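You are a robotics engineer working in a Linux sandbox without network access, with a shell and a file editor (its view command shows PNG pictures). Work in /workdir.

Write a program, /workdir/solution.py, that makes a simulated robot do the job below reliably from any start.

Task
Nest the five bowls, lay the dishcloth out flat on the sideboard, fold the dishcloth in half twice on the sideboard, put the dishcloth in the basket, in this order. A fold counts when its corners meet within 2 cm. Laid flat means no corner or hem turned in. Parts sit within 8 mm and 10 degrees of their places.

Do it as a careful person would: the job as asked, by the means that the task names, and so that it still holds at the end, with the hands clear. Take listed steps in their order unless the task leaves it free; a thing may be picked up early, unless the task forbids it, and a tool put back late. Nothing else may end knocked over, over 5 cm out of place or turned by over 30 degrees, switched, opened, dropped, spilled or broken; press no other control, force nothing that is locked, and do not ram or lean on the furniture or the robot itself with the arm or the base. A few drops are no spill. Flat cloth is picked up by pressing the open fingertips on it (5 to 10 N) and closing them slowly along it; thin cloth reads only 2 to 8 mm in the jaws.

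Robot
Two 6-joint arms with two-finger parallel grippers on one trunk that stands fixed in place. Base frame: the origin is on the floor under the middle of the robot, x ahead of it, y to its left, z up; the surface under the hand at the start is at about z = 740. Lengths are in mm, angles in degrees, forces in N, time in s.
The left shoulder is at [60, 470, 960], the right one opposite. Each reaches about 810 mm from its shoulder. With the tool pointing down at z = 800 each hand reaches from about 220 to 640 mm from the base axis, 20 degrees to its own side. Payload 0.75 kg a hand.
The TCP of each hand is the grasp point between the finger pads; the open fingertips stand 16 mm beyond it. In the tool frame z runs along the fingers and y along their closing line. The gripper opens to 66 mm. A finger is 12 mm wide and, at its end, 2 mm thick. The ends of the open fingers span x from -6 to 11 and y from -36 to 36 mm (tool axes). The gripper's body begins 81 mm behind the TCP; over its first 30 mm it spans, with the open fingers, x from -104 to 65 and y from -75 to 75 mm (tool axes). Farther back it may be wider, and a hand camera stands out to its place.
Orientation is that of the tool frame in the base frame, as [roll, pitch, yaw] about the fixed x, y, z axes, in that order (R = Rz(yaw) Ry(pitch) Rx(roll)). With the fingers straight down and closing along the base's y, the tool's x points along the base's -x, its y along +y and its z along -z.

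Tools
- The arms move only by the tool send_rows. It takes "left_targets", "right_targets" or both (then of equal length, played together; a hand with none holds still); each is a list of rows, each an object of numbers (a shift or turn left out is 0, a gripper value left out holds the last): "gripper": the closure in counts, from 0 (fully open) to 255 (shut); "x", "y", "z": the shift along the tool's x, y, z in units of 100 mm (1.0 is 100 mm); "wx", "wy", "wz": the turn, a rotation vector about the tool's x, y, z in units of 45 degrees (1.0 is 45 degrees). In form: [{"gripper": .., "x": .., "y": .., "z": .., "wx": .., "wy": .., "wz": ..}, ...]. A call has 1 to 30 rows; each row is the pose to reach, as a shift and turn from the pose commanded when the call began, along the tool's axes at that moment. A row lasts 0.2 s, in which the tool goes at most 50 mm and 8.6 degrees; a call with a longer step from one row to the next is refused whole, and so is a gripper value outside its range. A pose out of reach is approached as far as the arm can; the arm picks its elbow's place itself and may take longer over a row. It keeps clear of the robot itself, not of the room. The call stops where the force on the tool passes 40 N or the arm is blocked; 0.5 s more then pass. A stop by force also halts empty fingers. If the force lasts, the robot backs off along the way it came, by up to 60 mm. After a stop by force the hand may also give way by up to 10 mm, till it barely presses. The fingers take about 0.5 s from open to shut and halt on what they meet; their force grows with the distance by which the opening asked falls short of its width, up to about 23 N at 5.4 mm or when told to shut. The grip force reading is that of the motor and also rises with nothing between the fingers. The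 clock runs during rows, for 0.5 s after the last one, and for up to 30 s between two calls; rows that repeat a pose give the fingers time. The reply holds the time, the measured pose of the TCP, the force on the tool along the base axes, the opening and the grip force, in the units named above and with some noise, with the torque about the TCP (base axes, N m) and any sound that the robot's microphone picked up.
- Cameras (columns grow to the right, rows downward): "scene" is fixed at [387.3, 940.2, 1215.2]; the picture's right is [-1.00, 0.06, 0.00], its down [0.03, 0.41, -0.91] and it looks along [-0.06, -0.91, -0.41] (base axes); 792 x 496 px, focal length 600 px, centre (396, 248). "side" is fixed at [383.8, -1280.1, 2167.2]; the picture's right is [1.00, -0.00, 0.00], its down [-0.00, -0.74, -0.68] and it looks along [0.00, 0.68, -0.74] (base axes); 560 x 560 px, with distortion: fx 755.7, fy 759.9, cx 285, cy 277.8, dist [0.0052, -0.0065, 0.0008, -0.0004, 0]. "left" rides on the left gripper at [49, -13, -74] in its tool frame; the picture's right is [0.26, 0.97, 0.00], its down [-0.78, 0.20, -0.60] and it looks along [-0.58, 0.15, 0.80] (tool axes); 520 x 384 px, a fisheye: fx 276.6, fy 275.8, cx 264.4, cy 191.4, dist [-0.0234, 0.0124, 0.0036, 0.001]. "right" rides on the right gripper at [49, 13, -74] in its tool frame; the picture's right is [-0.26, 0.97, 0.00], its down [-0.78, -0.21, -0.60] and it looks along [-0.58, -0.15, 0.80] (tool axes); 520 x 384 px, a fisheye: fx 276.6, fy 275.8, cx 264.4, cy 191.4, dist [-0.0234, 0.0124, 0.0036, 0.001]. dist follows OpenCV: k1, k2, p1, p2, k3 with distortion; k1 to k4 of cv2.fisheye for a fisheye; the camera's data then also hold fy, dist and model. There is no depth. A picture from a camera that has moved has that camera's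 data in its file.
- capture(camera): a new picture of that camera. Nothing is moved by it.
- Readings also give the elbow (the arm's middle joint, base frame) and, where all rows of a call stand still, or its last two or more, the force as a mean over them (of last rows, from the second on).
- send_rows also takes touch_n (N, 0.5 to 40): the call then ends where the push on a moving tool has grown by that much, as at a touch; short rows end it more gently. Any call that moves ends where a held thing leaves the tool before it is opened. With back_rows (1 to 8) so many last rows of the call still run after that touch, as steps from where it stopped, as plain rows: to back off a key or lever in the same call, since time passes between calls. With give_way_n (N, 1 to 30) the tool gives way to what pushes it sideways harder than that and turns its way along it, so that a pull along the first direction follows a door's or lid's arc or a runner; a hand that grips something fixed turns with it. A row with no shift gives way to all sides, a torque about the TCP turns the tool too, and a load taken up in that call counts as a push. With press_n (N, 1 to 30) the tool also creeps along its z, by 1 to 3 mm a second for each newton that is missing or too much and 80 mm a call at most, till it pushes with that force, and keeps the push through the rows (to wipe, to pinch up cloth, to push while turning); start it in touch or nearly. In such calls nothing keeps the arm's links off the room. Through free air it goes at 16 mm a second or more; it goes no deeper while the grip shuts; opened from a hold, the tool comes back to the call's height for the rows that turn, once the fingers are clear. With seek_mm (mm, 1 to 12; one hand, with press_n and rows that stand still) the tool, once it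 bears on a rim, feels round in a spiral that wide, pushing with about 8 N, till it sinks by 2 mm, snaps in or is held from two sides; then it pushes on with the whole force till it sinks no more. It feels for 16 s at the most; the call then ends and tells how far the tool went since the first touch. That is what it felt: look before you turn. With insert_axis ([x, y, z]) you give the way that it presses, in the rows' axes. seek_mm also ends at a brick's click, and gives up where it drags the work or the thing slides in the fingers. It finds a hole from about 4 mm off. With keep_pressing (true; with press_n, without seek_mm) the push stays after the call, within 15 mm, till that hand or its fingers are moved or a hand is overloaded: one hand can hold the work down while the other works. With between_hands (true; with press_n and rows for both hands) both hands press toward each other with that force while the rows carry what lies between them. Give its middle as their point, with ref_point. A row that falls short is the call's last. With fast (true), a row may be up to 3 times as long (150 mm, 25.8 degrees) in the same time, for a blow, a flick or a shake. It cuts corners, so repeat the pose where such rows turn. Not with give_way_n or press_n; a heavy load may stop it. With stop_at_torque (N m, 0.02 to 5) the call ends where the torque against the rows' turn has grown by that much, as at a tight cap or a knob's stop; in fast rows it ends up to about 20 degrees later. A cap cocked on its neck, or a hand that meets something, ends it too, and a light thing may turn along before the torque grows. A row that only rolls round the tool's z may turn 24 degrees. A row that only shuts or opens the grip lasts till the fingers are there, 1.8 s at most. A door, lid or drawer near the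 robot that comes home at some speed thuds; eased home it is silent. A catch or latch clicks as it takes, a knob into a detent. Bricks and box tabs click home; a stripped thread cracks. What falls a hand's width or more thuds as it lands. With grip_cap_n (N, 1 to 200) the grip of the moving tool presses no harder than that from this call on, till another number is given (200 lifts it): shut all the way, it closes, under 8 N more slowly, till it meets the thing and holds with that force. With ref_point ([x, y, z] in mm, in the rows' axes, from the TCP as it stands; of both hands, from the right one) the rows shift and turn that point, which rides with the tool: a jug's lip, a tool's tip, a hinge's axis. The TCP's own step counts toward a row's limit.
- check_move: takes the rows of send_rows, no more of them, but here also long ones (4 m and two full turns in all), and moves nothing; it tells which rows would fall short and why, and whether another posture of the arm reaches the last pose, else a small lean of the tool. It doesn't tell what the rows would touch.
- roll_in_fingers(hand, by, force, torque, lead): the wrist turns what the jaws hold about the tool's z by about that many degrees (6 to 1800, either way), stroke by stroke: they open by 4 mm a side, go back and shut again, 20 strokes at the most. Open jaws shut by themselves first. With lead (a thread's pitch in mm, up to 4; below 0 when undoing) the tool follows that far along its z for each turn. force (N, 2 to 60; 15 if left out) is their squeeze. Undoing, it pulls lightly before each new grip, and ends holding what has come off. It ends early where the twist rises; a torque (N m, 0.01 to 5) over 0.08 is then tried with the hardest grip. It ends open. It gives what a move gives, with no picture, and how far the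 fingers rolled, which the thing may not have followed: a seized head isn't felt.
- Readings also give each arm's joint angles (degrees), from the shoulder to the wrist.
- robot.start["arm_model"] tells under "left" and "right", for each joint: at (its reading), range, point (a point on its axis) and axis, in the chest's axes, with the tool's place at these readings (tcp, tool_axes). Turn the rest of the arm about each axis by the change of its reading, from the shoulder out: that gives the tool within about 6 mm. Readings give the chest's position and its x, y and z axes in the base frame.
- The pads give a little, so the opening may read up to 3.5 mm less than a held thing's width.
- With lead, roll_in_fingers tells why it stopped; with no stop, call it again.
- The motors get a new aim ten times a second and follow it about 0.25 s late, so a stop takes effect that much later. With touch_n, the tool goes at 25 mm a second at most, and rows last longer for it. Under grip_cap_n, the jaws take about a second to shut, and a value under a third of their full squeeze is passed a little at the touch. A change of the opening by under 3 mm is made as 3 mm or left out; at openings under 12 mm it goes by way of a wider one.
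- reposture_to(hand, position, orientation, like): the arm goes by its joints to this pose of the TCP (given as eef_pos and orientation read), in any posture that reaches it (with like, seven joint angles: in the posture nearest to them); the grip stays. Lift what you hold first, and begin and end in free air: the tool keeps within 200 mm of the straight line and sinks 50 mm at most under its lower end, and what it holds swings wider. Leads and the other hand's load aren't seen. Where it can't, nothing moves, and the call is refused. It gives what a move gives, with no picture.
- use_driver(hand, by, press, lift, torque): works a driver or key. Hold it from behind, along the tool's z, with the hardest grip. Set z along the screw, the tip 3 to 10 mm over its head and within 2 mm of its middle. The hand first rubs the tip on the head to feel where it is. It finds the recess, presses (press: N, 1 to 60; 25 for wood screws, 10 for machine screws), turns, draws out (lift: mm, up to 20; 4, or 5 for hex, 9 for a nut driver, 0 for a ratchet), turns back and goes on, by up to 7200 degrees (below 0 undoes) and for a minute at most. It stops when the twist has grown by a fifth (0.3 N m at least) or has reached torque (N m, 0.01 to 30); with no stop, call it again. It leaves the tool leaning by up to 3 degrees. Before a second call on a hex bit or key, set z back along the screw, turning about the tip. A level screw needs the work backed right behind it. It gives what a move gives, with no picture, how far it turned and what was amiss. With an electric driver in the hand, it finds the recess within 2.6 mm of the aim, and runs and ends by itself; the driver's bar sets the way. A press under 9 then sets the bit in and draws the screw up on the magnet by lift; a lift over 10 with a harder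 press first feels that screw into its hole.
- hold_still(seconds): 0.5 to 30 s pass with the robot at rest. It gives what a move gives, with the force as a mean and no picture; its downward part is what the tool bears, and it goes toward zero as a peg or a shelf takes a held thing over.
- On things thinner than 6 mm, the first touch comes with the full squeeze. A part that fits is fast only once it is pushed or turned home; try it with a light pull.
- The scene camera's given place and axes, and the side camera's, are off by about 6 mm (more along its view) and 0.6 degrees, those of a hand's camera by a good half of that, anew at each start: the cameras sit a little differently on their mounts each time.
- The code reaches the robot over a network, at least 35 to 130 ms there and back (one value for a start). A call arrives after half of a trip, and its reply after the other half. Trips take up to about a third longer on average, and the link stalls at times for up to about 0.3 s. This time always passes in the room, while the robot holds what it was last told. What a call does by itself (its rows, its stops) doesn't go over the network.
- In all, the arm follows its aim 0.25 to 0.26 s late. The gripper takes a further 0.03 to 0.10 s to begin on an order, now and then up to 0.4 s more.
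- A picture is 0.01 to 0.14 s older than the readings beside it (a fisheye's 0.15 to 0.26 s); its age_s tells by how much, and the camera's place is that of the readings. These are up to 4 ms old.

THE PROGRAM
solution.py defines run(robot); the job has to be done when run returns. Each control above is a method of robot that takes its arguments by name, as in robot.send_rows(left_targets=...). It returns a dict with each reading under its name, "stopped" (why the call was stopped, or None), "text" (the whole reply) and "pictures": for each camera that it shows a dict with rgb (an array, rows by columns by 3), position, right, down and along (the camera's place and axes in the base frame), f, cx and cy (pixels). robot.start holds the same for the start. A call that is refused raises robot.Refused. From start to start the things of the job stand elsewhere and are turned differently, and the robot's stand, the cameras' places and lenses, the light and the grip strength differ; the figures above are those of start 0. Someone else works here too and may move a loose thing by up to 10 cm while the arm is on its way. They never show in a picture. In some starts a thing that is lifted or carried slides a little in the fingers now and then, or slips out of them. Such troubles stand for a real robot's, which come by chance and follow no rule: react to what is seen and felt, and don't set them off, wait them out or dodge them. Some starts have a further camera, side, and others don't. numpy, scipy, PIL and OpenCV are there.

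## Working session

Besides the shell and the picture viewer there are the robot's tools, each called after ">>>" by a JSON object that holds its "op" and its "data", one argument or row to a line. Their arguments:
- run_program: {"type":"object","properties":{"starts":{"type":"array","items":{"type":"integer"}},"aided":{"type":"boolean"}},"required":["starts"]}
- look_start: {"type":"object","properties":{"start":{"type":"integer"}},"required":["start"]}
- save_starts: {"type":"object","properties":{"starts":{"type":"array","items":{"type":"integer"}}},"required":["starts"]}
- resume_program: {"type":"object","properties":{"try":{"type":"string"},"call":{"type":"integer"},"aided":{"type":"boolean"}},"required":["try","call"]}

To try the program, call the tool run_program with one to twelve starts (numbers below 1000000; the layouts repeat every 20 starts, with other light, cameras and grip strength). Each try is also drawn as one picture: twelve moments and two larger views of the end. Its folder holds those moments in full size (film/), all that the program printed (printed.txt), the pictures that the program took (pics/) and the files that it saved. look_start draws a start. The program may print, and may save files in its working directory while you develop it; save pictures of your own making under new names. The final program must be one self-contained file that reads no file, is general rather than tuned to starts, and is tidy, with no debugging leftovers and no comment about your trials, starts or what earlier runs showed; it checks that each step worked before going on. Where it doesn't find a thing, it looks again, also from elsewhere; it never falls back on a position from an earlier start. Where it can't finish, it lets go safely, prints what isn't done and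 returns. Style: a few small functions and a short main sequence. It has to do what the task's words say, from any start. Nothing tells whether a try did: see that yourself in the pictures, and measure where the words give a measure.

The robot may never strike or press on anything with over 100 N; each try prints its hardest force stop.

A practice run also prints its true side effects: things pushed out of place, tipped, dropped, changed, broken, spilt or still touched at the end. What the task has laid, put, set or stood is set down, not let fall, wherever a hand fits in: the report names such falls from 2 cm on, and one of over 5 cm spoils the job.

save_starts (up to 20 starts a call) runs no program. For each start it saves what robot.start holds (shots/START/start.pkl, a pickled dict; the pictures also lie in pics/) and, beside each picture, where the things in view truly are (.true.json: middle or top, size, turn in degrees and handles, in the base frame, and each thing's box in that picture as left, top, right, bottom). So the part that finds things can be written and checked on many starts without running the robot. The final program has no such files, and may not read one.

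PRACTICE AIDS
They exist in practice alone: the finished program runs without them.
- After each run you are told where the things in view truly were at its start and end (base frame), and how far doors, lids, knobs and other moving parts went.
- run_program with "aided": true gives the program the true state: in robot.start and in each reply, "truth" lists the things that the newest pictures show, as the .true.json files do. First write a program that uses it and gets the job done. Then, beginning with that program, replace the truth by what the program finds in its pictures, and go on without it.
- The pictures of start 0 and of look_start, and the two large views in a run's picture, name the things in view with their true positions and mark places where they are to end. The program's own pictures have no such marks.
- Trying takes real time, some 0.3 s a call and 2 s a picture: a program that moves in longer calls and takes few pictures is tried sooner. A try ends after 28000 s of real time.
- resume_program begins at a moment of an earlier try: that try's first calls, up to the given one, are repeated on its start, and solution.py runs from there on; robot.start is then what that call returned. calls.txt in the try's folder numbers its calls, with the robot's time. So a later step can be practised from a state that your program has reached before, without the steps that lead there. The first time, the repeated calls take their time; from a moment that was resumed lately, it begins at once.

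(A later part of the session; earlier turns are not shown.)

```bash
cd /workdir; cat src/6_cloth.py
```

```text
# ---------------------------------------------------------------- laying the cloth flat

FLAT = at((420, 5))                           # middle of the cloth when it lies spread
OUTWARD = (135, -135, -45, 45)                # to its corners: near left, near right, far right, far left


def touching(point, yaw, lean, heading):
    """Pose in which the lower edge of the leaning fingertips is at the point's height."""
    return point + UP * 5.5 * np.sin(np.radians(abs(lean))), pointing(yaw, lean, heading)


def draw(body, corners):
    """Press a fingertip on each of the corners {index: place} and slide it to where it belongs."""
    starts, ends = {}, {}
    for index, corner in corners.items():
        arm, out = body.left if OUTWARD[index] > 0 else body.right, level(OUTWARD[index])
        goal = FLAT + np.sign(out) * (BREADTH / 2, LENGTH / 2, 0) + 3 * out
        start, end = (at(point - 24 * out, 2) for point in (corner, goal))
        farthest = max(start, end, key=lambda point: apart(point, arm.points[0]))
        away = bearing(farthest - arm.points[0])
        lean = next((lean for lean in (0, 10, 20, 30) if arm.ease(touching(farthest, away, lean, away)) > 14), 35)
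        starts[arm], ends[arm] = touching(start, away, lean, away), touching(end, away, lean, away)
        travel(body, arm, shifted(starts[arm], 45 * UP), clearance=55, width=12, rest=0)
    body.go(raised(starts, 14), speed=80, tolerance=1.5)
    body.go(raised(starts, 2), speed=40, rest=0)
    body.go(raised(starts, 0), press=6)
    body.go(raised(ends, 0), press=6, speed=40, rest=2)
    body.go(raised(ends, 70), speed=70, rest=0)


def raised(poses, height):
    """Routes that take the hands to so high over their poses."""
    return {arm: [shifted(pose, height * UP)] for arm, pose in poses.items()}


def lies_flat(corners, plans):
    """Whether the cloth is as long, broad and large as it can be, and where it was drawn to."""
    sides = [apart(corners[i], corners[(i + 1) % 4]) for i in range(4)]
    area = np.any([plan.cloth for plan in plans], axis=0).sum() / (LENGTH * BREADTH)
    diagonals = [apart(corners[i], corners[i + 2]) for i in range(2)]
    trace("flat?", np.round(sides), np.round(diagonals), round(area, 3), truly(body=None))
    return (min(np.array(sides) - 2 * (LENGTH, BREADTH)) > -11 and area > 0.91
            and min(diagonals) > np.hypot(LENGTH, BREADTH) - 12 and apart(np.mean(corners, axis=0), FLAT) < 20)


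def lay_flat(body):
    """Draw the corners out, singly and then against each other, till the cloth lies flat; its corners."""
    plan = find_cloth(body)
    corners = [plan.corner(heading) for heading in OUTWARD]
    for count, indices in enumerate([(2,), (3,), (0,)] + [(3, 1), (2, 0)] * 5):
        if count >= 6:
            corners, plans = map(list, zip(*[see_corner(body, *each) for each in zip(OUTWARD, corners)]))
            if lies_flat(corners, plans + [find_cloth(body)]):
                return corners
        else:
            for index in indices:
                corners[index], _ = see_corner(body, OUTWARD[index], corners[index])
        draw(body, {index: corners[index] for index in indices})
        trace("drawn", indices, truly(body))
        for index in indices:
            corners[index] = FLAT + np.sign(level(OUTWARD[index])) * (BREADTH / 2, LENGTH / 2, 0)
    raise Unfinished("the dishcloth would not lie flat")


# ---------------------------------------------------------------- pinching it up

def roll_of(axes):
    """By how many degrees the fingers' closing line is off level."""
    return np.degrees(np.arcsin(axes[2, 1]))


def press_level(body, poses, force, free):
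    """Bear down with a force beyond the free loads, rolling each hand till both its fingertips bear."""
    goals, push = dict(poses), dict.fromkeys(poses, 0.6 * force)
    for _ in range(6):
        commands = {}
        for arm, goal in goals.items():
            commands[arm], arm.aim, arm.lead = arm.commands_along([goal] * 2, push[arm])
        body.send(commands)
        rolls = {arm: roll_of(arm.pose[1]) for arm in poses}
        lacks = {arm: force - (arm.load - free[arm]) for arm in poses}
        if max(map(abs, rolls.values())) < 0.3 and max(lacks.values()) < 1:
            break
        for arm, (tip, axes) in goals.items():
            if abs(rolls[arm]) >= 0.3:
                goals[arm] = tip, turn(-rolls[arm] * unit(np.cross(axes[:, 1], UP))) @ axes
            push[arm] += 0.7 * max(lacks[arm], 0)
    trace("press", [((arm.pose[0] - poses[arm][0]).round(1).tolist(), round(arm.load - free[arm], 1), round(rolls[arm], 2)) for arm in poses])


def ease_off(body, arms, height):
    """Raise pressing fingertips till they have truly risen by a small height."""
    starts = {arm: arm.pose[0][2] for arm in arms}
    goals = {arm: (at(arm.goal[0], starts[arm] - TOP + height), arm.goal[1]) for arm in arms}
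    for _ in range(6):
        body.move(raised(goals, 0), speed=30)
        lacks = {arm: starts[arm] + height - arm.pose[0][2] for arm in arms}
        if max(lacks.values()) < 1.5:
            break
        goals = {arm: shifted(goals[arm], UP * lacks[arm] * (lacks[arm] >= 1.5)) for arm in arms}


def close_slowly(body, arms, width):
    """Close the fingers to an opening at 40 mm a second; False if the robot stopped that."""
    return body.fingers(arms, width, rows=max(2, round((max(arm.width for arm in arms) - width) / 8)))


def gather(body, poses, force=5, halfway=33):
    """Pinch up a ridge: press, close half way so that all layers buckle, ease off and shut."""
    arms = list(poses)
    body.go(raised(poses, 14), speed=80, tolerance=1.2)
    body.go(raised(poses, 4), speed=30)
    free = {arm: arm.load for arm in arms}
    for _ in range(3):
        press_level(body, poses, force, free)
        close_slowly(body, arms, halfway)
        if max(arm.width for arm in arms) < halfway + 6:
            break
    trace("closed", [(arm.width, round(arm.load - free[arm], 1)) for arm in arms], truly(body))
    if halfway:
        ease_off(body, arms, 4)
        for _ in range(3):
            if close_slowly(body, arms, 0):
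                break
    trace("shut", [arm.width for arm in arms], truly(body))
    if not all(arm.holding for arm in arms):
        raise Mishap("the fingers did not catch the dishcloth")


def release(body, arms):
    """Open the fingers a little and draw them back along themselves."""
    body.fingers(arms, 18)
    body.go({arm: [shifted(arm.goal, -55 * arm.goal[1][:, 2])] for arm in arms}, speed=60, rest=0)


# ---------------------------------------------------------------- folding it

STRIP = at((352, -50))                        # where the hands lay down the first crease
QUARTER = at((435, -10))                      # and the second


def hem_grip(body, arm, near, far):
    """Hover over the middle of the hem between two corners; the pose for pinching it there."""
    along = bearing(far - near)
    inward = along - 90 * arm.side
    middle = (near + far) / 2 + 19 * level(inward)
    travel(body, arm, shifted(touching(middle, inward - 11, 8, inward - 11), 45 * UP), 60, width=41, rest=2)
    view = body.look(arm)
    hem, border = Plan(view, body).edge(middle, inward + 180), nearest_border(view, middle, along)
    trace("hem", arm.name, round(apart(hem, middle), 1), None if border is None else (border - middle).round(1), truly(body))
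    if abs(apart(hem, middle) - 19) > 14:
        raise Mishap("the dishcloth is no longer where it was laid")
    spot = (middle if border is None else border) + (19 - apart(hem, middle)) * level(inward)
    return touching(at(spot, 2), inward - 11, 8, inward - 11)


def fold_once(body, corners):
    """Lift the cloth by the middles of its short hems, so that it hangs in half, and lay it down."""
    poses = {body.right: hem_grip(body, body.right, corners[1], corners[2]),
             body.left: hem_grip(body, body.left, corners[0], corners[3])}
    gather(body, poses, 9, 0)
    left, right = (poses[arm][0] for arm in body.arms)

    def station(middle, height, roll):
        return {arm: (at(middle + [0, arm.side * (apart(left, right) / 2 + 1.5), 0], height),
                      turn([0, -roll, 0]) @ pointing(-90 * arm.side, 8, -90 * arm.side)) for arm in body.arms}

    carry(body, [station((left + right) / 2, 150, 0), station(STRIP + [150, 0, 0], 145, 10)], tolerance=2.5)
    body.robot.hold_still(seconds=1)
    trace("hang", truly(body))
    carry(body, [station(STRIP + [ahead, 0, 0], height, roll) for ahead, height, roll in (
        (145, 130, 12), (115, 110, 15), (62, 68, 25), (18, 24, 32), (0, 10, 32))], speed=60)
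    trace("low", [(arm.pose[0] - arm.goal[0]).round(1).tolist() for arm in body.arms], truly(body))
    release(body, body.arms)


def strip_grips(body):
    """Look the once folded cloth over; the poses for pinching its middle line with both hands."""
    left, right = (see_corner(body, 45 * side, STRIP + [130, side * LENGTH / 2, 0])[0] for side in (1, -1))
    heading = bearing(left - right) - 90
    middle = at((left + right) / 2 - 55 * level(heading), 4)
    plan = Plan(overlook(body, body.right, middle, 220), body)
    hem = plan.edge(middle, heading)
    breadth = apart(hem, plan.edge(middle, heading + 180))
    trace("FOLD1", round(apart(left, right)), round(breadth), round(heading, 1), truly(body))
    if abs(apart(left, right) - LENGTH) > 25 or abs(breadth - BREADTH / 2) > 25:
        raise Mishap("the first fold did not come out even")
    poses = {}
    for arm, inside, lean in ((body.right, 22, 3), (body.left, 112, 33)):
        spot = hem - inside * level(heading)
        border = nearest_border(plan.view, spot, heading + 90)
        trace("border", None if border is None else (border - spot).round(1))
        poses[arm] = touching((spot if border is None else border) + 5 * level(heading), heading, lean, heading)
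    return poses


def fold_again(body):
    """Lift the strip by its middle line, turn it and draw it back on over the front edge."""
    left, right = body.arms
    poses = strip_grips(body)
    travel(body, right, shifted(poses[right], 30 * UP), clearance=60, width=OPEN)
    travel(body, left, shifted(poses[left], np.array([0, 130, 40])), clearance=60, width=OPEN, rest=0)
    body.go({left: [shifted(poses[left], 30 * UP)]}, speed=90)
    gather(body, poses)
    near, far = poses[left][0], poses[right][0]
    middle, facing = (near + far) / 2, bearing(far - near)

    def station(xy, height, heading, left_lean, right_lean, roll=0):
        reach = (apart(near, far) / 2 + 1.5) * level(heading)
        return {arm: (at(xy, height) - arm.side * reach, turn([0, roll, 0]) @ pointing(heading, lean, heading))
                for arm, lean in ((left, left_lean), (right, right_lean))}

    x, y, gap = *QUARTER[:2], body.front - 19
    carry(body, [station(middle, 30, facing, 33, 3), station(middle - [10, 0, 0], 100, facing, 33, 3),
                 station(middle - [20, 0, 0], 195, facing - 10, 33, 0), station((370, y - 25), 195, -45, 30, -10),
                 station((320, y - 10), 195, -70, 28, -20), station((gap, y), 195, -90, 25, -22)], tolerance=2.5)
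    body.robot.hold_still(seconds=1)
    trace("hang", truly(body))
    carry(body, [station((ahead, y), height, -90, 25, -22, roll) for ahead, height, roll in (
        (gap, 125, 0), (290, 75, 15), (340, 35, 24), (x - 15, 14, 24), (x, 11, 24))], speed=60)
    trace("low", [(arm.pose[0] - arm.goal[0]).round(1).tolist() for arm in body.arms], truly(body))
    release(body, body.arms)


# ---------------------------------------------------------------- putting it in the basket

def quarter_outline(body, point, height):
    """Plan of the twice folded cloth near a point, and its middle, if its outline is a tidy quarter."""
    plan = Plan(overlook(body, body.right, point - [20, 10, 0], 280), body, height)
    if len(plan.points) < 5000:
        raise Mishap("the folded dishcloth is not where it was laid")
    middle, sides, angle = cv2.minAreaRect(plan.points.astype(np.float32))
    trace("QUARTER", np.round(middle), np.round(sides), round(angle), len(plan.points), truly(body))
    if abs(np.sort(sides) - (BREADTH / 2, LENGTH / 2)).max() > 30:
        raise Mishap("the second fold did not come out even")
    return plan, at(middle)


def crease_pose(point, heading, roll=0, lean=15):
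    """Pose of the right hand with its fingers closing across a crease that faces a heading."""
    return point, turn(roll * level(heading + 90)) @ pointing(heading + 90, lean, heading + 90)


def take_quarter(body):
    """Pin the quarter behind its crease with one finger and scoop the crease up to it with the other."""
    arm = body.right
    plan, middle = quarter_outline(body, QUARTER - [70, 0, 0], 5)
    plan = Plan(plan.view, body, 20)
    ends = [plan.edge(middle + [0, y, 0], 0) for y in (-35, 15)]
    heading = np.clip(bearing(ends[1] - ends[0]) - 90, -15, 15)
    crease = (ends[0] + ends[1]) / 2
    trace("crease", crease.round(), round(heading, 1))
    start, end = (crease_pose(at(crease - inside * level(heading), 7), heading, 3) for inside in (6, 27))
    travel(body, arm, shifted(start, 45 * UP), clearance=70, width=52, rest=0)
    body.go({arm: [shifted(start, 18 * UP)]}, speed=60, tolerance=1.5)
    body.go({arm: [shifted(start, 4 * UP)]}, speed=40, rest=0)
    body.go({arm: [start]}, press=3, rest=2)
    shares = np.linspace(0, 1, 7)[1:]
    commands, arm.aim, arm.lead = arm.commands_along([between(start, end, share) for share in shares], 3)
    body.send({arm: commands}, list(52 - 42 * shares))
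    body.fingers([arm], 0, rows=2)
    trace("shut", arm.width, truly(body))
    if not arm.holding:
        raise Mishap("the fingers did not catch the dishcloth")
    return heading


def put_in_basket(body):
    """Swing the quarter round on the sideboard and draw it, crease first, over the basket's rim."""
    arm = body.right
    basket, turned = find_basket(body)
    facing = take_quarter(body)
    heading = turned - 90
    start, lane = at(arm.pose[0]), basket - 10 * level(turned)
    entry = lane - 150 * level(heading) + 25 * level(turned)
    swing = heading - 6 - facing
    pivot = (start + entry) / 2 + np.cross(UP, entry - start) / (2 * np.tan(np.radians(swing / 2)))
    stations = [crease_pose(at(pivot + turn(share * swing * UP) @ (start - pivot), height), facing + share * swing)
                for share, height in ((0.08, 20), (0.25, 35), (0.5, 50), (0.75, 70), (1, 78))]
    stations += [crease_pose(at(lane + ahead * level(heading) + aside * level(turned), height), heading, 0, lean)
                 for ahead, aside, height, lean in ((-70, 16, 78, 10), (0, 8, 68, 10), (45, 2, 35, 5), (66, 0, 14, 0))]
    carry(body, [{arm: pose} for pose in stations[:-1]], speed=50, tolerance=3)
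    carry(body, [{arm: stations[-1]}], speed=50)
    trace("low", (arm.pose[0] - arm.goal[0]).round(1), truly(body))
    release(body, [arm])
    _, middle = quarter_outline(body, basket, 12)
    if apart(middle, basket) > 35:
        raise Unfinished("the dishcloth is not wholly in the basket")
```

```bash
cd /workdir; cat src/2_ways.py src/7_main.py dev/hook.py dev/n1.py dev/build.sh dev/sum.sh dev/show.sh
```

```text
# ---------------------------------------------------------------- ways of the hands

def travel(body, arm, pose, clearance=75.0, **how):
    """Go to a pose by a way on which the fingertips keep a height over the sideboard."""
    start, end = [(at(p, max(p[2] - TOP, clearance)), axes) for p, axes in (arm.goal, pose)]
    route = [start] if start[0][2] > arm.goal[0][2] + 1 else []
    joints = arm.posture(pose)
    if joints is not None and abs(joints - arm.aim)[5] > 80:
        for share in (1 / 3, 2 / 3):
            route.append((between(start, end, share)[0], arm.pose_at(arm.aim + share * (joints - arm.aim))[1]))
    route += [end] if end[0][2] > pose[0][2] + 1 else []
    body.go({arm: route + [pose]}, **how)


def make_way(body, arm, point):
    """Take the other hand off to its own side, if it is near a point that this one is going to."""
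    other = body.right if arm is body.left else body.left
    if (other.goal[0][1] - point[1]) * other.side < 230:
        aside = np.clip(point[1] + 300 * other.side, -420, 420)
        travel(body, other, (at((340, aside), 150), pointing()), rest=0)


def overlook(body, arm, point, distance=230):
    """A view of a point from as nearly straight above as the arm allows."""
    make_way(body, arm, point)
    sight = np.array([-0.33, 0.08 * arm.side, 0.94])
    away = bearing(point - arm.points[0])
    for lean, heading in ((-16, 0), (-8, 0), (0, 0), (10, away), (20, away), (30, away), (40, away)):
        axes = pointing(0, lean, heading)
        pose = point - axes @ (distance * sight + arm.mount[0] - TIP), axes
        if arm.ease(pose) > 8 and body.room(pose) > 15:
            break
    travel(body, arm, pose, rest=2, width=OPEN)
    return body.look(arm)


def carry(body, stations, speed=70, tolerance=None):
    """Take what the hands hold through the stations, each a pose for every hand."""
    for station in stations:
        routes = {arm: [pose] for arm, pose in station.items()}
        for _ in range(3):
            arrived = body.move(routes, speed, rest=int(station is stations[-1]))
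            if not all(arm.holding for arm in station):
                raise Mishap("the fingers lost their hold")
            if arrived:
                break
        else:
            raise Mishap("an arm was stopped on its way")
    if tolerance:
        body.go(routes, tolerance=tolerance)


def let_go(body, arms):
    """Set down whatever these hands hold, open them and raise them clear."""
    holding = [arm for arm in arms if arm.holding]
    if holding:
        body.move({arm: [(at(arm.pose[0], 18), arm.pose[1])] for arm in holding}, speed=60, touch_n=10)
        body.fingers(holding, 12)
    body.move({arm: [(at(arm.pose[0], max(85, arm.pose[0][2] - TOP)), arm.pose[1])] for arm in arms}, speed=70)
    body.fingers(arms, OPEN)


# ---------------------------------------------------------------- the job

def do_job(body):
    for arm in body.arms:
        body.begin(arm)
    calibrate(body, body.bowls, survey(body))
    trace([arm.offset.round(1).tolist() for arm in body.arms], round(body.front, 1), round(body.wall, 1))
    nest_bowls(body)
    make_room(body)
    checkpoint(body, "slid")
    corners = lay_flat(body)
    checkpoint(body, "flat", corners)
    fold_once(body, corners)
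    checkpoint(body, "fold1")
    fold_again(body)
    checkpoint(body, "fold2")
    put_in_basket(body)


def run(robot):
    body = Body(robot)
    try:
        do_job(body)
    except (Unfinished, robot.Refused) as why:
        trace("UNFINISHED", why)
        print(f"Not done: {why}.")
    let_go(body, body.arms)

# ---- development hook
import pickle, os, sys, traceback, time, re
_LOG=[]; _T=[0.0]; _B=[0]; _TR=open('trace.txt','w'); _TAP=[None]; _VIEWS=[]; _CMD=[]
np.set_printoptions(linewidth=200,suppress=True)
def trace(*a): a=(str(a[0]),)+a[1:]; print('%.0f #%d'%(_T[0],len(_LOG)+_B[0]),re.sub(r'np\.(?:float|int)\d+\(([^)]*)\)',r'\1',' '.join(map(str,a))),file=_TR,flush=True); a[0] in V.get('shots',()) and _TAP[0].capture(camera='scene')
class Tap:
    def __init__(s,robot): s.robot=robot; s.start=robot.start; s.Refused=robot.Refused; s.truth=robot.start.get('truth'); _TAP[0]=s; s.cloth=None
    def __getattr__(s,n):
        def f(**k):
            r=getattr(s.robot,n)(**k)
            _T[0]=r.get('t',_T[0]); s.truth=r.get('truth',s.truth)
            s.cloth=next((t for t in s.truth or [] if t['name']=='dishcloth'),s.cloth)
            _LOG.append((n,{a:b for a,b in k.items() if 'targets' not in a},{a:b for a,b in r.items() if a!='pictures'}))
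            if r.get('stopped') or n!='capture':
                extra=[l for l in r['text'].split('\n') if not l.startswith(('t:','left_','right_','chest')) and 'joints allow' not in l and not l.startswith('stops so far') and 'mean' not in l]
                if extra: trace('!!',n,' | '.join(extra)[:200])
            return r
        return f
def truly(body=None,point=None):
    t=_TAP[0].cloth
    if t is None: return ''
    T=np.array(t['own_corners'])
    if point is not None:
        i=np.linalg.norm(T[:,:2]-point[:2],axis=1).argmin(); return 'err%d %s'%(i,(point-T[i])[:2].round().astype(int).tolist())
    spread=max(np.linalg.norm(p-q) for p in T for q in T); I=lambda x:np.round(x).astype(int).tolist()
    if spread<90: s='SPREAD %.1f at %s %s'%(spread,I(T.mean(0)),I(T-T.mean(0)))
    elif max(np.linalg.norm(T[3]-T[0]),np.linalg.norm(T[2]-T[1]))<90: s='GAPS %s %s NL %s NR %s'%(I(T[3]-T[0]),I(T[2]-T[1]),I(T[0]),I(T[1]))
    else: s=str(I(T))
    return '| %s top %d open %.2f'%(s,t['top_z'],t['lies_open'])
_look=Body.look
def _look2(self,arm):
    v=_look(self,arm); _VIEWS.append((len(_LOG),arm.name,v.joints,v.width,v.eye,v.axes,v.tool)); return v
Body.look=_look2
def scene(body): body.robot.capture(camera='scene')
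def checkpoint(body,name,*things):
    st=dict(call=len(_LOG)+_B[0],arms=[dict(a.__dict__) for a in body.arms],front=body.front,wall=body.wall,bowls=[b.place for b in body.bowls],things=things)
    pickle.dump(st,open(name+'.pkl','wb')); trace('checkpoint',name,truly())
def restore(robot,path):
    st=pickle.load(open(path,'rb')); body=Body.__new__(Body); body.robot=robot
    body.arms=tuple(Arm.__new__(Arm) for _ in range(2)); body.left,body.right=body.arms
    for a,d in zip(body.arms,st['arms']): a.__dict__.update(d)
    body.front,body.wall=st['front'],st['wall']; _B[0]=st['call']; body.bowls=bowl_set()
    for b,p in zip(body.bowls,st['bowls']): b.place=p
    return body,st['things']
_send=Body.send
def _send2(self,commands,grip=None,**o):
    r=_send(self,commands,grip,**o)
    for a in commands: _CMD.append((len(_LOG)+_B[0],a.name,a.command,a.aim,a.joints,a.force,a.width))
    return r
Body.send=_send2
main=run
def run(robot):
    try:
        vary(robot); main(Tap(robot))
    except Exception:
        trace(traceback.format_exc()[-900:]); print(traceback.format_exc()[-300:])
    pickle.dump((_LOG,_VIEWS),open('log.pkl','wb')); pickle.dump(_CMD,open('cmd.pkl','wb'))
def lot(robot,n): return int(robot.start['pictures']['scene']['rgb'].astype(int).sum())%n if 'scene' in robot.start.get('pictures',{}) else 0
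V={}
def here(): return int(os.getcwd().split('start')[-1].split('_')[0].split('/')[0])
def resumed(robot,batch,name):
    trace(os.getcwd(),time.time()); return restore(robot,'/workdir/runs/%s_start%d/%s.pkl'%(batch,here(),name))
def vary(robot):
    k=lot(robot,1009)
    V.update([dict(w1=41,f1=9,half1=0),dict(w1=66,f1=5,half1=33)][k%2])
    V['rise']=np.roll([7,9,11,13],k//2%4).tolist()
    V['shots']=('hang','low','FOLD1','QUARTER')
#!/bin/sh
cd /workdir; cat src/[1-8]_*.py dev/hook.py dev/$1 > solution.py; python3 -m py_compile solution.py; python3 -m pyflakes solution.py 2>/dev/null | grep -v "imported but\|redefinition"; date
cd /workdir; for d in $(ls -d runs/$1_* | sort -V); do echo "== $d"; grep -E "$2" $d/trace.txt | cut -c1-${3:-190}; done
cd /workdir; date; d=$(ls -d runs/$1_*|head -1); cat $d/trace.txt | cut -c1-260; rm -f v/a.jpg v/b.jpg
python3 dev/crop.py v/b.jpg 4 200 130 320 270 1.3 $d/pics/*scene.png; python3 dev/mont.py v/c.jpg 4 416 $(ls $d/pics/*.png | grep -v scene | tail -${2:-4})
python3 -c "
import cv2,numpy as np
a,b=cv2.imread('v/b.jpg'),cv2.imread('v/c.jpg'); w=max(a.shape[1],b.shape[1])
cv2.imwrite('v/a.jpg',np.vstack([np.pad(i,((0,0),(0,w-i.shape[1]),(0,0))) for i in (a,b)]))"
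```

```bash
cd /workdir; cat src/5_cloth_view.py src/4_bowls.py
```

```text
# ---------------------------------------------------------------- seeing the cloth and the basket

LENGTH, BREADTH = 360.0, 280.0                # of the cloth
BASKET = np.array([271.0, 221.0, 43.0])       # its rim's length, breadth and height
CHECK = 20.0                                  # side of the cloth's checks; it creases along their borders


def nearest_border(view, point, heading):
    """The border between checks that passes a point most closely, across a heading; None if unclear."""
    along, aside = np.meshgrid(np.arange(-40, 40.0), np.arange(-14, 15.0, 2))
    hidden = view.hidden().astype(np.float32)
    redness = np.log((view.rgb[..., 0] + 5) / (view.rgb[..., 1] + 5))
    best = 0.0
    for slant in np.arange(-0.3, 0.31, 0.06):
        pixels = view.pixels(point + (along + slant * aside)[..., None] * level(heading)
                             + aside[..., None] * level(heading + 90))
        weight = (1 - sample(hidden, pixels)) * np.cos(along * np.pi / 82)
        values = sample(redness, pixels)
        values -= (values * weight).sum(1, keepdims=True) / (weight.sum(1, keepdims=True) + 1e-6)
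        wave = (values * weight * np.exp(1j * np.pi * along / CHECK)).sum()
        clarity = abs(wave) / np.sqrt((values ** 2 * weight).sum() * weight.sum() + 1e-6)
        if clarity > best:
            best, offset = clarity, (np.angle(wave) / np.pi * CHECK) % CHECK - CHECK / 2
    return point + offset * level(heading) if best > 0.4 else None


class Plan:
    """A view laid out on a level over the sideboard, a pixel to the mm, and the cloth in it."""
    LOW, SIZE = np.array([200, -560]), (480, 1000)

    def __init__(self, view, body, height=3.0):
        self.view, self.height = view, height
        xy = np.moveaxis(np.indices(self.SIZE), 0, -1) + self.LOW
        pixels = view.pixels(np.dstack([xy, np.full(self.SIZE, TOP + height)]))
        self.seen = sample((~view.hidden()).astype(np.float32), pixels) > 0.9
        logs = np.log(sample(view.rgb, pixels) + 4)
        self.redness, self.warmth = logs[..., 0] - logs[..., 1], logs[..., 1] - logs[..., 2]
        board = self.seen & (xy[..., 0] > body.front + 3) & (xy[..., 0] < body.wall - 3)
        for bowl_height in (0, 50):
            spots = xy + (view.eye[:2] - xy) * (bowl_height - height) / (view.eye[2] - TOP - height)
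            board &= np.linalg.norm(spots - body.bowls[0].place[:2], axis=-1) > 62
        checks = shrink(board & (self.redness - self.warmth > 0.36), 2)
        self.cloth = np.zeros(self.SIZE, bool)
        if checks.sum() > 500:
            cool = board & (self.warmth < np.median(self.warmth[checks]) + 0.14)
            near = cv2.distanceTransform((~checks).astype(np.uint8), cv2.DIST_L2, 3) < 42
            _, labels = cv2.connectedComponents(grow(shrink(cool & near, 2), 2).astype(np.uint8))
            self.cloth = (np.bincount(labels[checks], minlength=labels.max() + 1) > 200)[labels] & (labels > 0)
        self.points = np.argwhere(self.cloth) + self.LOW

    def probe(self, image, points):
        return sample(image.astype(np.float32), np.atleast_2d(points[..., :2] - self.LOW)[..., ::-1])

    def shows(self, point):
        """Whether all is in view for some way round a point."""
        return self.probe(shrink(self.seen, 8), point[None, None]).item() > 0.5

    def edge(self, point, heading):
        """Where the cloth ends on the way from a point of it toward a heading."""
        along, aside = np.meshgrid(np.arange(0, 220.0), np.arange(-12, 13.0, 3))
        band = point + along[..., None] * level(heading) + aside[..., None] * level(heading + 90)
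        return point + np.median(self.probe(self.cloth, band).sum(1)) * level(heading)

    def corner(self, heading):
        """The cloth's outermost point toward a heading."""
        reach = self.points @ level(heading)[:2]
        return at(self.points[reach > reach.max() - 2].mean(0) + 2 * level(heading)[:2], self.height)

    def basket(self):
        """Middle and heading of the basket, whose wicker is yellower than the wood; None if not seen."""
        yellowness = cv2.GaussianBlur(self.warmth - self.redness, (0, 0), 1.5)
        bare = self.seen & ~grow(self.cloth, 4)
        wood, wicker = np.percentile(yellowness[bare & (self.warmth > 0.25)], (15, 90))
        votes = np.clip(3 * (yellowness - wood) / (wicker - wood + 1e-6) - 1.3, -1, 1) * bare
        best, found = 0.3, None
        for heading in range(-20, 21, 2):
            outline = cv2.boxPoints(((150, 170), tuple(BASKET[1::-1]), -heading)) * 16
            stencil = cv2.fillPoly(np.zeros((340, 300), np.float32), [outline.astype(np.int32)], 1, shift=4)
            scores = cv2.matchTemplate(votes.astype(np.float32), stencil / stencil.sum(), cv2.TM_CCORR)
            if scores.max() > best:
                best = scores.max()
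                found = at(self.LOW + np.unravel_index(scores.argmax(), scores.shape) + (170, 150)), heading
        return found


def find_cloth(body):
    """A plan that shows the cloth, from over the middle of the sideboard or else from its ends."""
    for arm, xy in ((body.right, (410, -50)), (body.left, (410, 150)), (body.right, (410, -280))):
        plan = Plan(overlook(body, arm, at(xy), 360), body)
        if len(plan.points) > 5000:
            return plan
    raise Unfinished("the dishcloth was not found")


def see_corner(body, heading, guess):
    """The cloth's corner toward a heading, looked at from over it, and the plan that shows it."""
    for _ in range(4):
        plan = Plan(overlook(body, body.left if heading > 0 else body.right, guess, 260), body)
        corner = (plan if len(plan.points) > 2000 else find_cloth(body)).corner(heading)
        trace("corner", heading, guess[:2].round(), corner[:2].round(), plan.shows(corner), truly(body, corner))
        if plan.shows(corner) and apart(corner, guess) < 70:
            return corner, plan
        guess = corner
    raise Mishap("a corner of the dishcloth could not be seen")


def find_basket(body):
    """Middle and heading of the basket, looked at from over it."""
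    point = at((440, -330))
    for other in (at((440, -220)), at((380, -400)), at((500, -330)), point):
        found = Plan(overlook(body, body.right, point - [25, 0, 0], 310), body, BASKET[2]).basket()
        trace("basket", found)
        if found and apart(found[0], point) < 50:
            return found
        point = found[0] if found else other
    raise Unfinished("the basket was not found")


# ---------------------------------------------------------------- nesting the bowls

BITE = 11.0                                   # how far the fingertips go down a bowl's wall
CARRY = 62.0                                  # height of a carried bowl's foot: over all the rims
NARROWING = np.geomspace(12, 0.8, 10)
WATCH = at((380, -90), 170), pointing(90, 32, 90)     # from here the right hand sees the bowls
NEST_Y = 320.0                                # with the nest this far left, the cloth can be spread


def find_bowl(view, bowl, bowls, within=130):
    """Update the bowl's place from a view; False if it does not show there, standing upright."""
    sights, weights = bowl.sightings(view, bowls, within)
    if len(sights) < 18:
        return False
    height = bowl.place[2] - TOP
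    middle = view.on_level(bowl.blob(view, within).mean(0), height + 0.7 * bowl.height)
    best, best_count = None, 0
    for start in (bowl.place, middle):
        xy = fit(lambda xy: bowl.misses(view, sights, at(xy, height)) * weights,
                 start[:2], (60, 60), NARROWING)
        count = (abs(bowl.misses(view, sights, at(xy, height))) < 2.5).sum()
        if count > best_count:
            best, best_count = xy, count
    span = bowl.rim / np.linalg.norm(middle - view.eye) * view.focal[0]
    if best_count < max(0.45 * len(sights), 0.4 * span):
        return False
    bowl.place = at(best, height)
    return True


def search_bowl(body, bowl):
    """Look for a bowl from over its last place, then from over other parts of the sideboard."""
    bowl.place = at(bowl.place)
    for point in (bowl.place, at((400, 330)), at((520, 300)), at((480, 150)), at((360, 150))):
        view = overlook(body, body.left, point + 25 * UP, 270)
        for other in body.bowls:
            if other is not bowl and other.place[2] == TOP:
                find_bowl(view, other, body.bowls)
        if find_bowl(view, bowl, body.bowls, 250):
            return
    raise Unfinished(f"the {bowl.name} bowl was not found standing upright")


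def rim_grip(bowl, foot, side, flip, lean):
    """Pose of the fingers astride the bowl's wall, at the heading that side names."""
    out = level(side)
    down, across = -unit(UP + bowl.flare * out), flip * unit(out - bowl.flare * UP)
    axes = np.column_stack([np.cross(across, down), across, down]) @ turn([0, lean, 0])
    return foot + UP * (bowl.height - BITE) + out * (bowl.rim - 1.3 - bowl.flare * BITE), axes


def grip_cost(body, bowl, foot, side, flip, lean):
    """How awkward a grip is for the left arm."""
    pose = rim_grip(bowl, foot, side, flip, lean)
    facing = abs(bearing(-pose[1][:, 0]))
    if body.room(pose) < 8 or facing > 125:
        return np.inf
    ease = min(body.left.ease(pose), body.left.ease(shifted(pose, CARRY * UP)))
    return (np.inf if ease < 0 else max(0, 25 - ease) + max(0, 30 - body.room(pose))
            + 0.2 * abs(lean) + 0.02 * facing)


def plan_grip(body, bowl):
    """Choose a grip (side, flip, lean) that suits both the bowl's place and the nest's."""
    def crowding(side):
        finger = bowl.place + level(side) * (bowl.rim + 12)
        gap = min(apart(other.place, finger) - other.rim for other in body.bowls if other is not bowl)
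        return 3 * max(0, 22 - gap)

    plans, sides = [], range(0, 360, 15)
    for flip in (-1, 1):
        for lean in (0, -12, 12, -24, 24):
            puts = np.array([grip_cost(body, bowl, body.bowls[0].place, side, flip, lean) for side in sides])
            for side in sides:
                cost = grip_cost(body, bowl, bowl.place, side, flip, lean) + crowding(side)
                plans.append((cost + (puts + swing_cost(np.array(sides) - side)).min(), side, flip, lean))
    if not np.isfinite(min(plans)[0]):
        raise Unfinished(f"the {bowl.name} bowl is out of reach")
    return min(plans)[1:]


def swing_cost(degrees):
    swing = abs((degrees + 180) % 360 - 180)
    return np.where(swing <= 90, 0.05 * swing, np.inf)


def pick_bowl(body, bowl):
    """Line up over a bowl, take it by its rim and lift it; the grip that holds it."""
    arm = body.left
    for _ in range(5):
        planned, grip = bowl.place, plan_grip(body, bowl)
        lift = UP * (68 + BITE - bowl.height)
        travel(body, arm, shifted(rim_grip(bowl, planned, *grip), lift), width=OPEN, tolerance=2.5, rest=2)
        if not find_bowl(body.look(arm), bowl, body.bowls):
            search_bowl(body, bowl)
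        elif apart(bowl.place, planned) < 12:
            break
        trace("MOVED", bowl.name, planned.round(), bowl.place.round())
    else:
        raise Unfinished(f"the {bowl.name} bowl could not be lined up")
    trace("pick", bowl.name, bowl.place.round(1), (bowl.place - planned).round(1), grip)
    pose = rim_grip(bowl, bowl.place, *grip)
    body.fingers([arm], 22)
    body.go({arm: [shifted(pose, 22 * unit(UP + bowl.flare * level(grip[0]))), pose]}, speed=70, tolerance=1.2)
    body.fingers([arm], 0, rows=4)
    carry(body, [{arm: shifted(pose, CARRY * UP)}], speed=90)
    return grip


def follow_nest(body, view):
    """If a view shows that the nest has been moved, note its new place and return True."""
    base = body.bowls[0]
    before = base.place
    if not find_bowl(view, base, body.bowls) or apart(base.place, before) < 10:
        trace("watch", (base.place - before).round(1))
        base.place = before
        return False
    trace("NEST MOVED", before.round(), base.place.round())
    for bowl in body.bowls[1:]:
        if bowl.place[2] > TOP:
            bowl.place = bowl.place + base.place - before
    return True


def lower_into_nest(body, bowl, grip):
    """Carry the held bowl over the nest, which the other hand's camera watches, and set it in."""
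    arm, base, host = body.left, body.bowls[0], body.bowls[body.bowls.index(bowl) - 1]
    for _ in range(4):
        put = min(range(0, 360, 15), key=lambda side: (
            grip_cost(body, bowl, base.place, side, *grip[1:]) + swing_cost(side - grip[0])))
        carry(body, [{arm: rim_grip(bowl, at(base.place, CARRY), put, *grip[1:])}], speed=130, tolerance=2)
        if not follow_nest(body, body.look(body.right)):
            break
    middle, seat = (host.place + base.place) / 2 + level(put), base.height - bowl.height
    carry(body, [{arm: rim_grip(bowl, at(middle, seat + 26), put, *grip[1:])}], speed=80, tolerance=1.2)
    trace("held", bowl.name, 11)
    body.go({arm: [rim_grip(bowl, at(middle, seat + 11), put, *grip[1:])]}, speed=40)
    body.fingers([arm], 8, rows=3)
    body.go({arm: [shifted(arm.goal, 22 * unit(UP + bowl.flare * level(put)))]}, speed=60, rest=0)


def is_nested(body, bowl):
    """Look whether the bowl sits upright in the middle of the nest."""
    base, before = body.bowls[0], bowl.place
    for distance in (190, 250):
        view = overlook(body, body.left, at(base.place, 50), distance)
        bowl.place = at(base.place, base.height - bowl.height)
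        if find_bowl(view, bowl, body.bowls, 60) and apart(bowl.place, base.place) < 9:
            trace("nested", bowl.name, (bowl.place - base.place).round(1))
            return True
        trace("NOT NESTED", bowl.name, (bowl.place - base.place).round(1))
        bowl.place = before
        follow_nest(body, view)
    return False


def nest_bowls(body):
    for bowl in body.bowls[1:]:
        for _ in range(4):
            try:
                travel(body, body.right, WATCH, rest=0)
                lower_into_nest(body, bowl, pick_bowl(body, bowl))
            except Mishap as why:
                trace("MISHAP", why)
                bowl.place = at(body.left.pose[0])
                let_go(body, [body.left])
            if is_nested(body, bowl):
                break
            search_bowl(body, bowl)
        else:
            raise Unfinished(f"the {bowl.name} bowl could not be nested")


def make_room(body):
    """Push the nest to the left, cradled between the open fingertips, till the cloth has room."""
    arm, base = body.left, body.bowls[0]

    def cradle(foot_y, height):
        return at((base.place[0], foot_y - 44), height), pointing(90, 24, 90)

    for _ in range(3):
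        if base.place[1] > NEST_Y - 25:
            return
        travel(body, arm, cradle(base.place[1] - 22, 75), width=OPEN, rest=2)
        if follow_nest(body, body.look(arm)):
            continue
        body.go({arm: [cradle(base.place[1] - 16, 18)]}, speed=70, tolerance=2)
        body.go({arm: [cradle(NEST_Y, 18)]}, speed=40, rest=2)
        body.go({arm: [cradle(NEST_Y - 20, 22), cradle(NEST_Y - 25, 80)]}, speed=70)
        view = overlook(body, arm, at((base.place[0], NEST_Y), 50), 250)
        for bowl in body.bowls:
            bowl.place = np.array([bowl.place[0], NEST_Y, bowl.place[2]])
        follow_nest(body, view)
    raise Unfinished("the nest could not be pushed aside to make room for the cloth")
```

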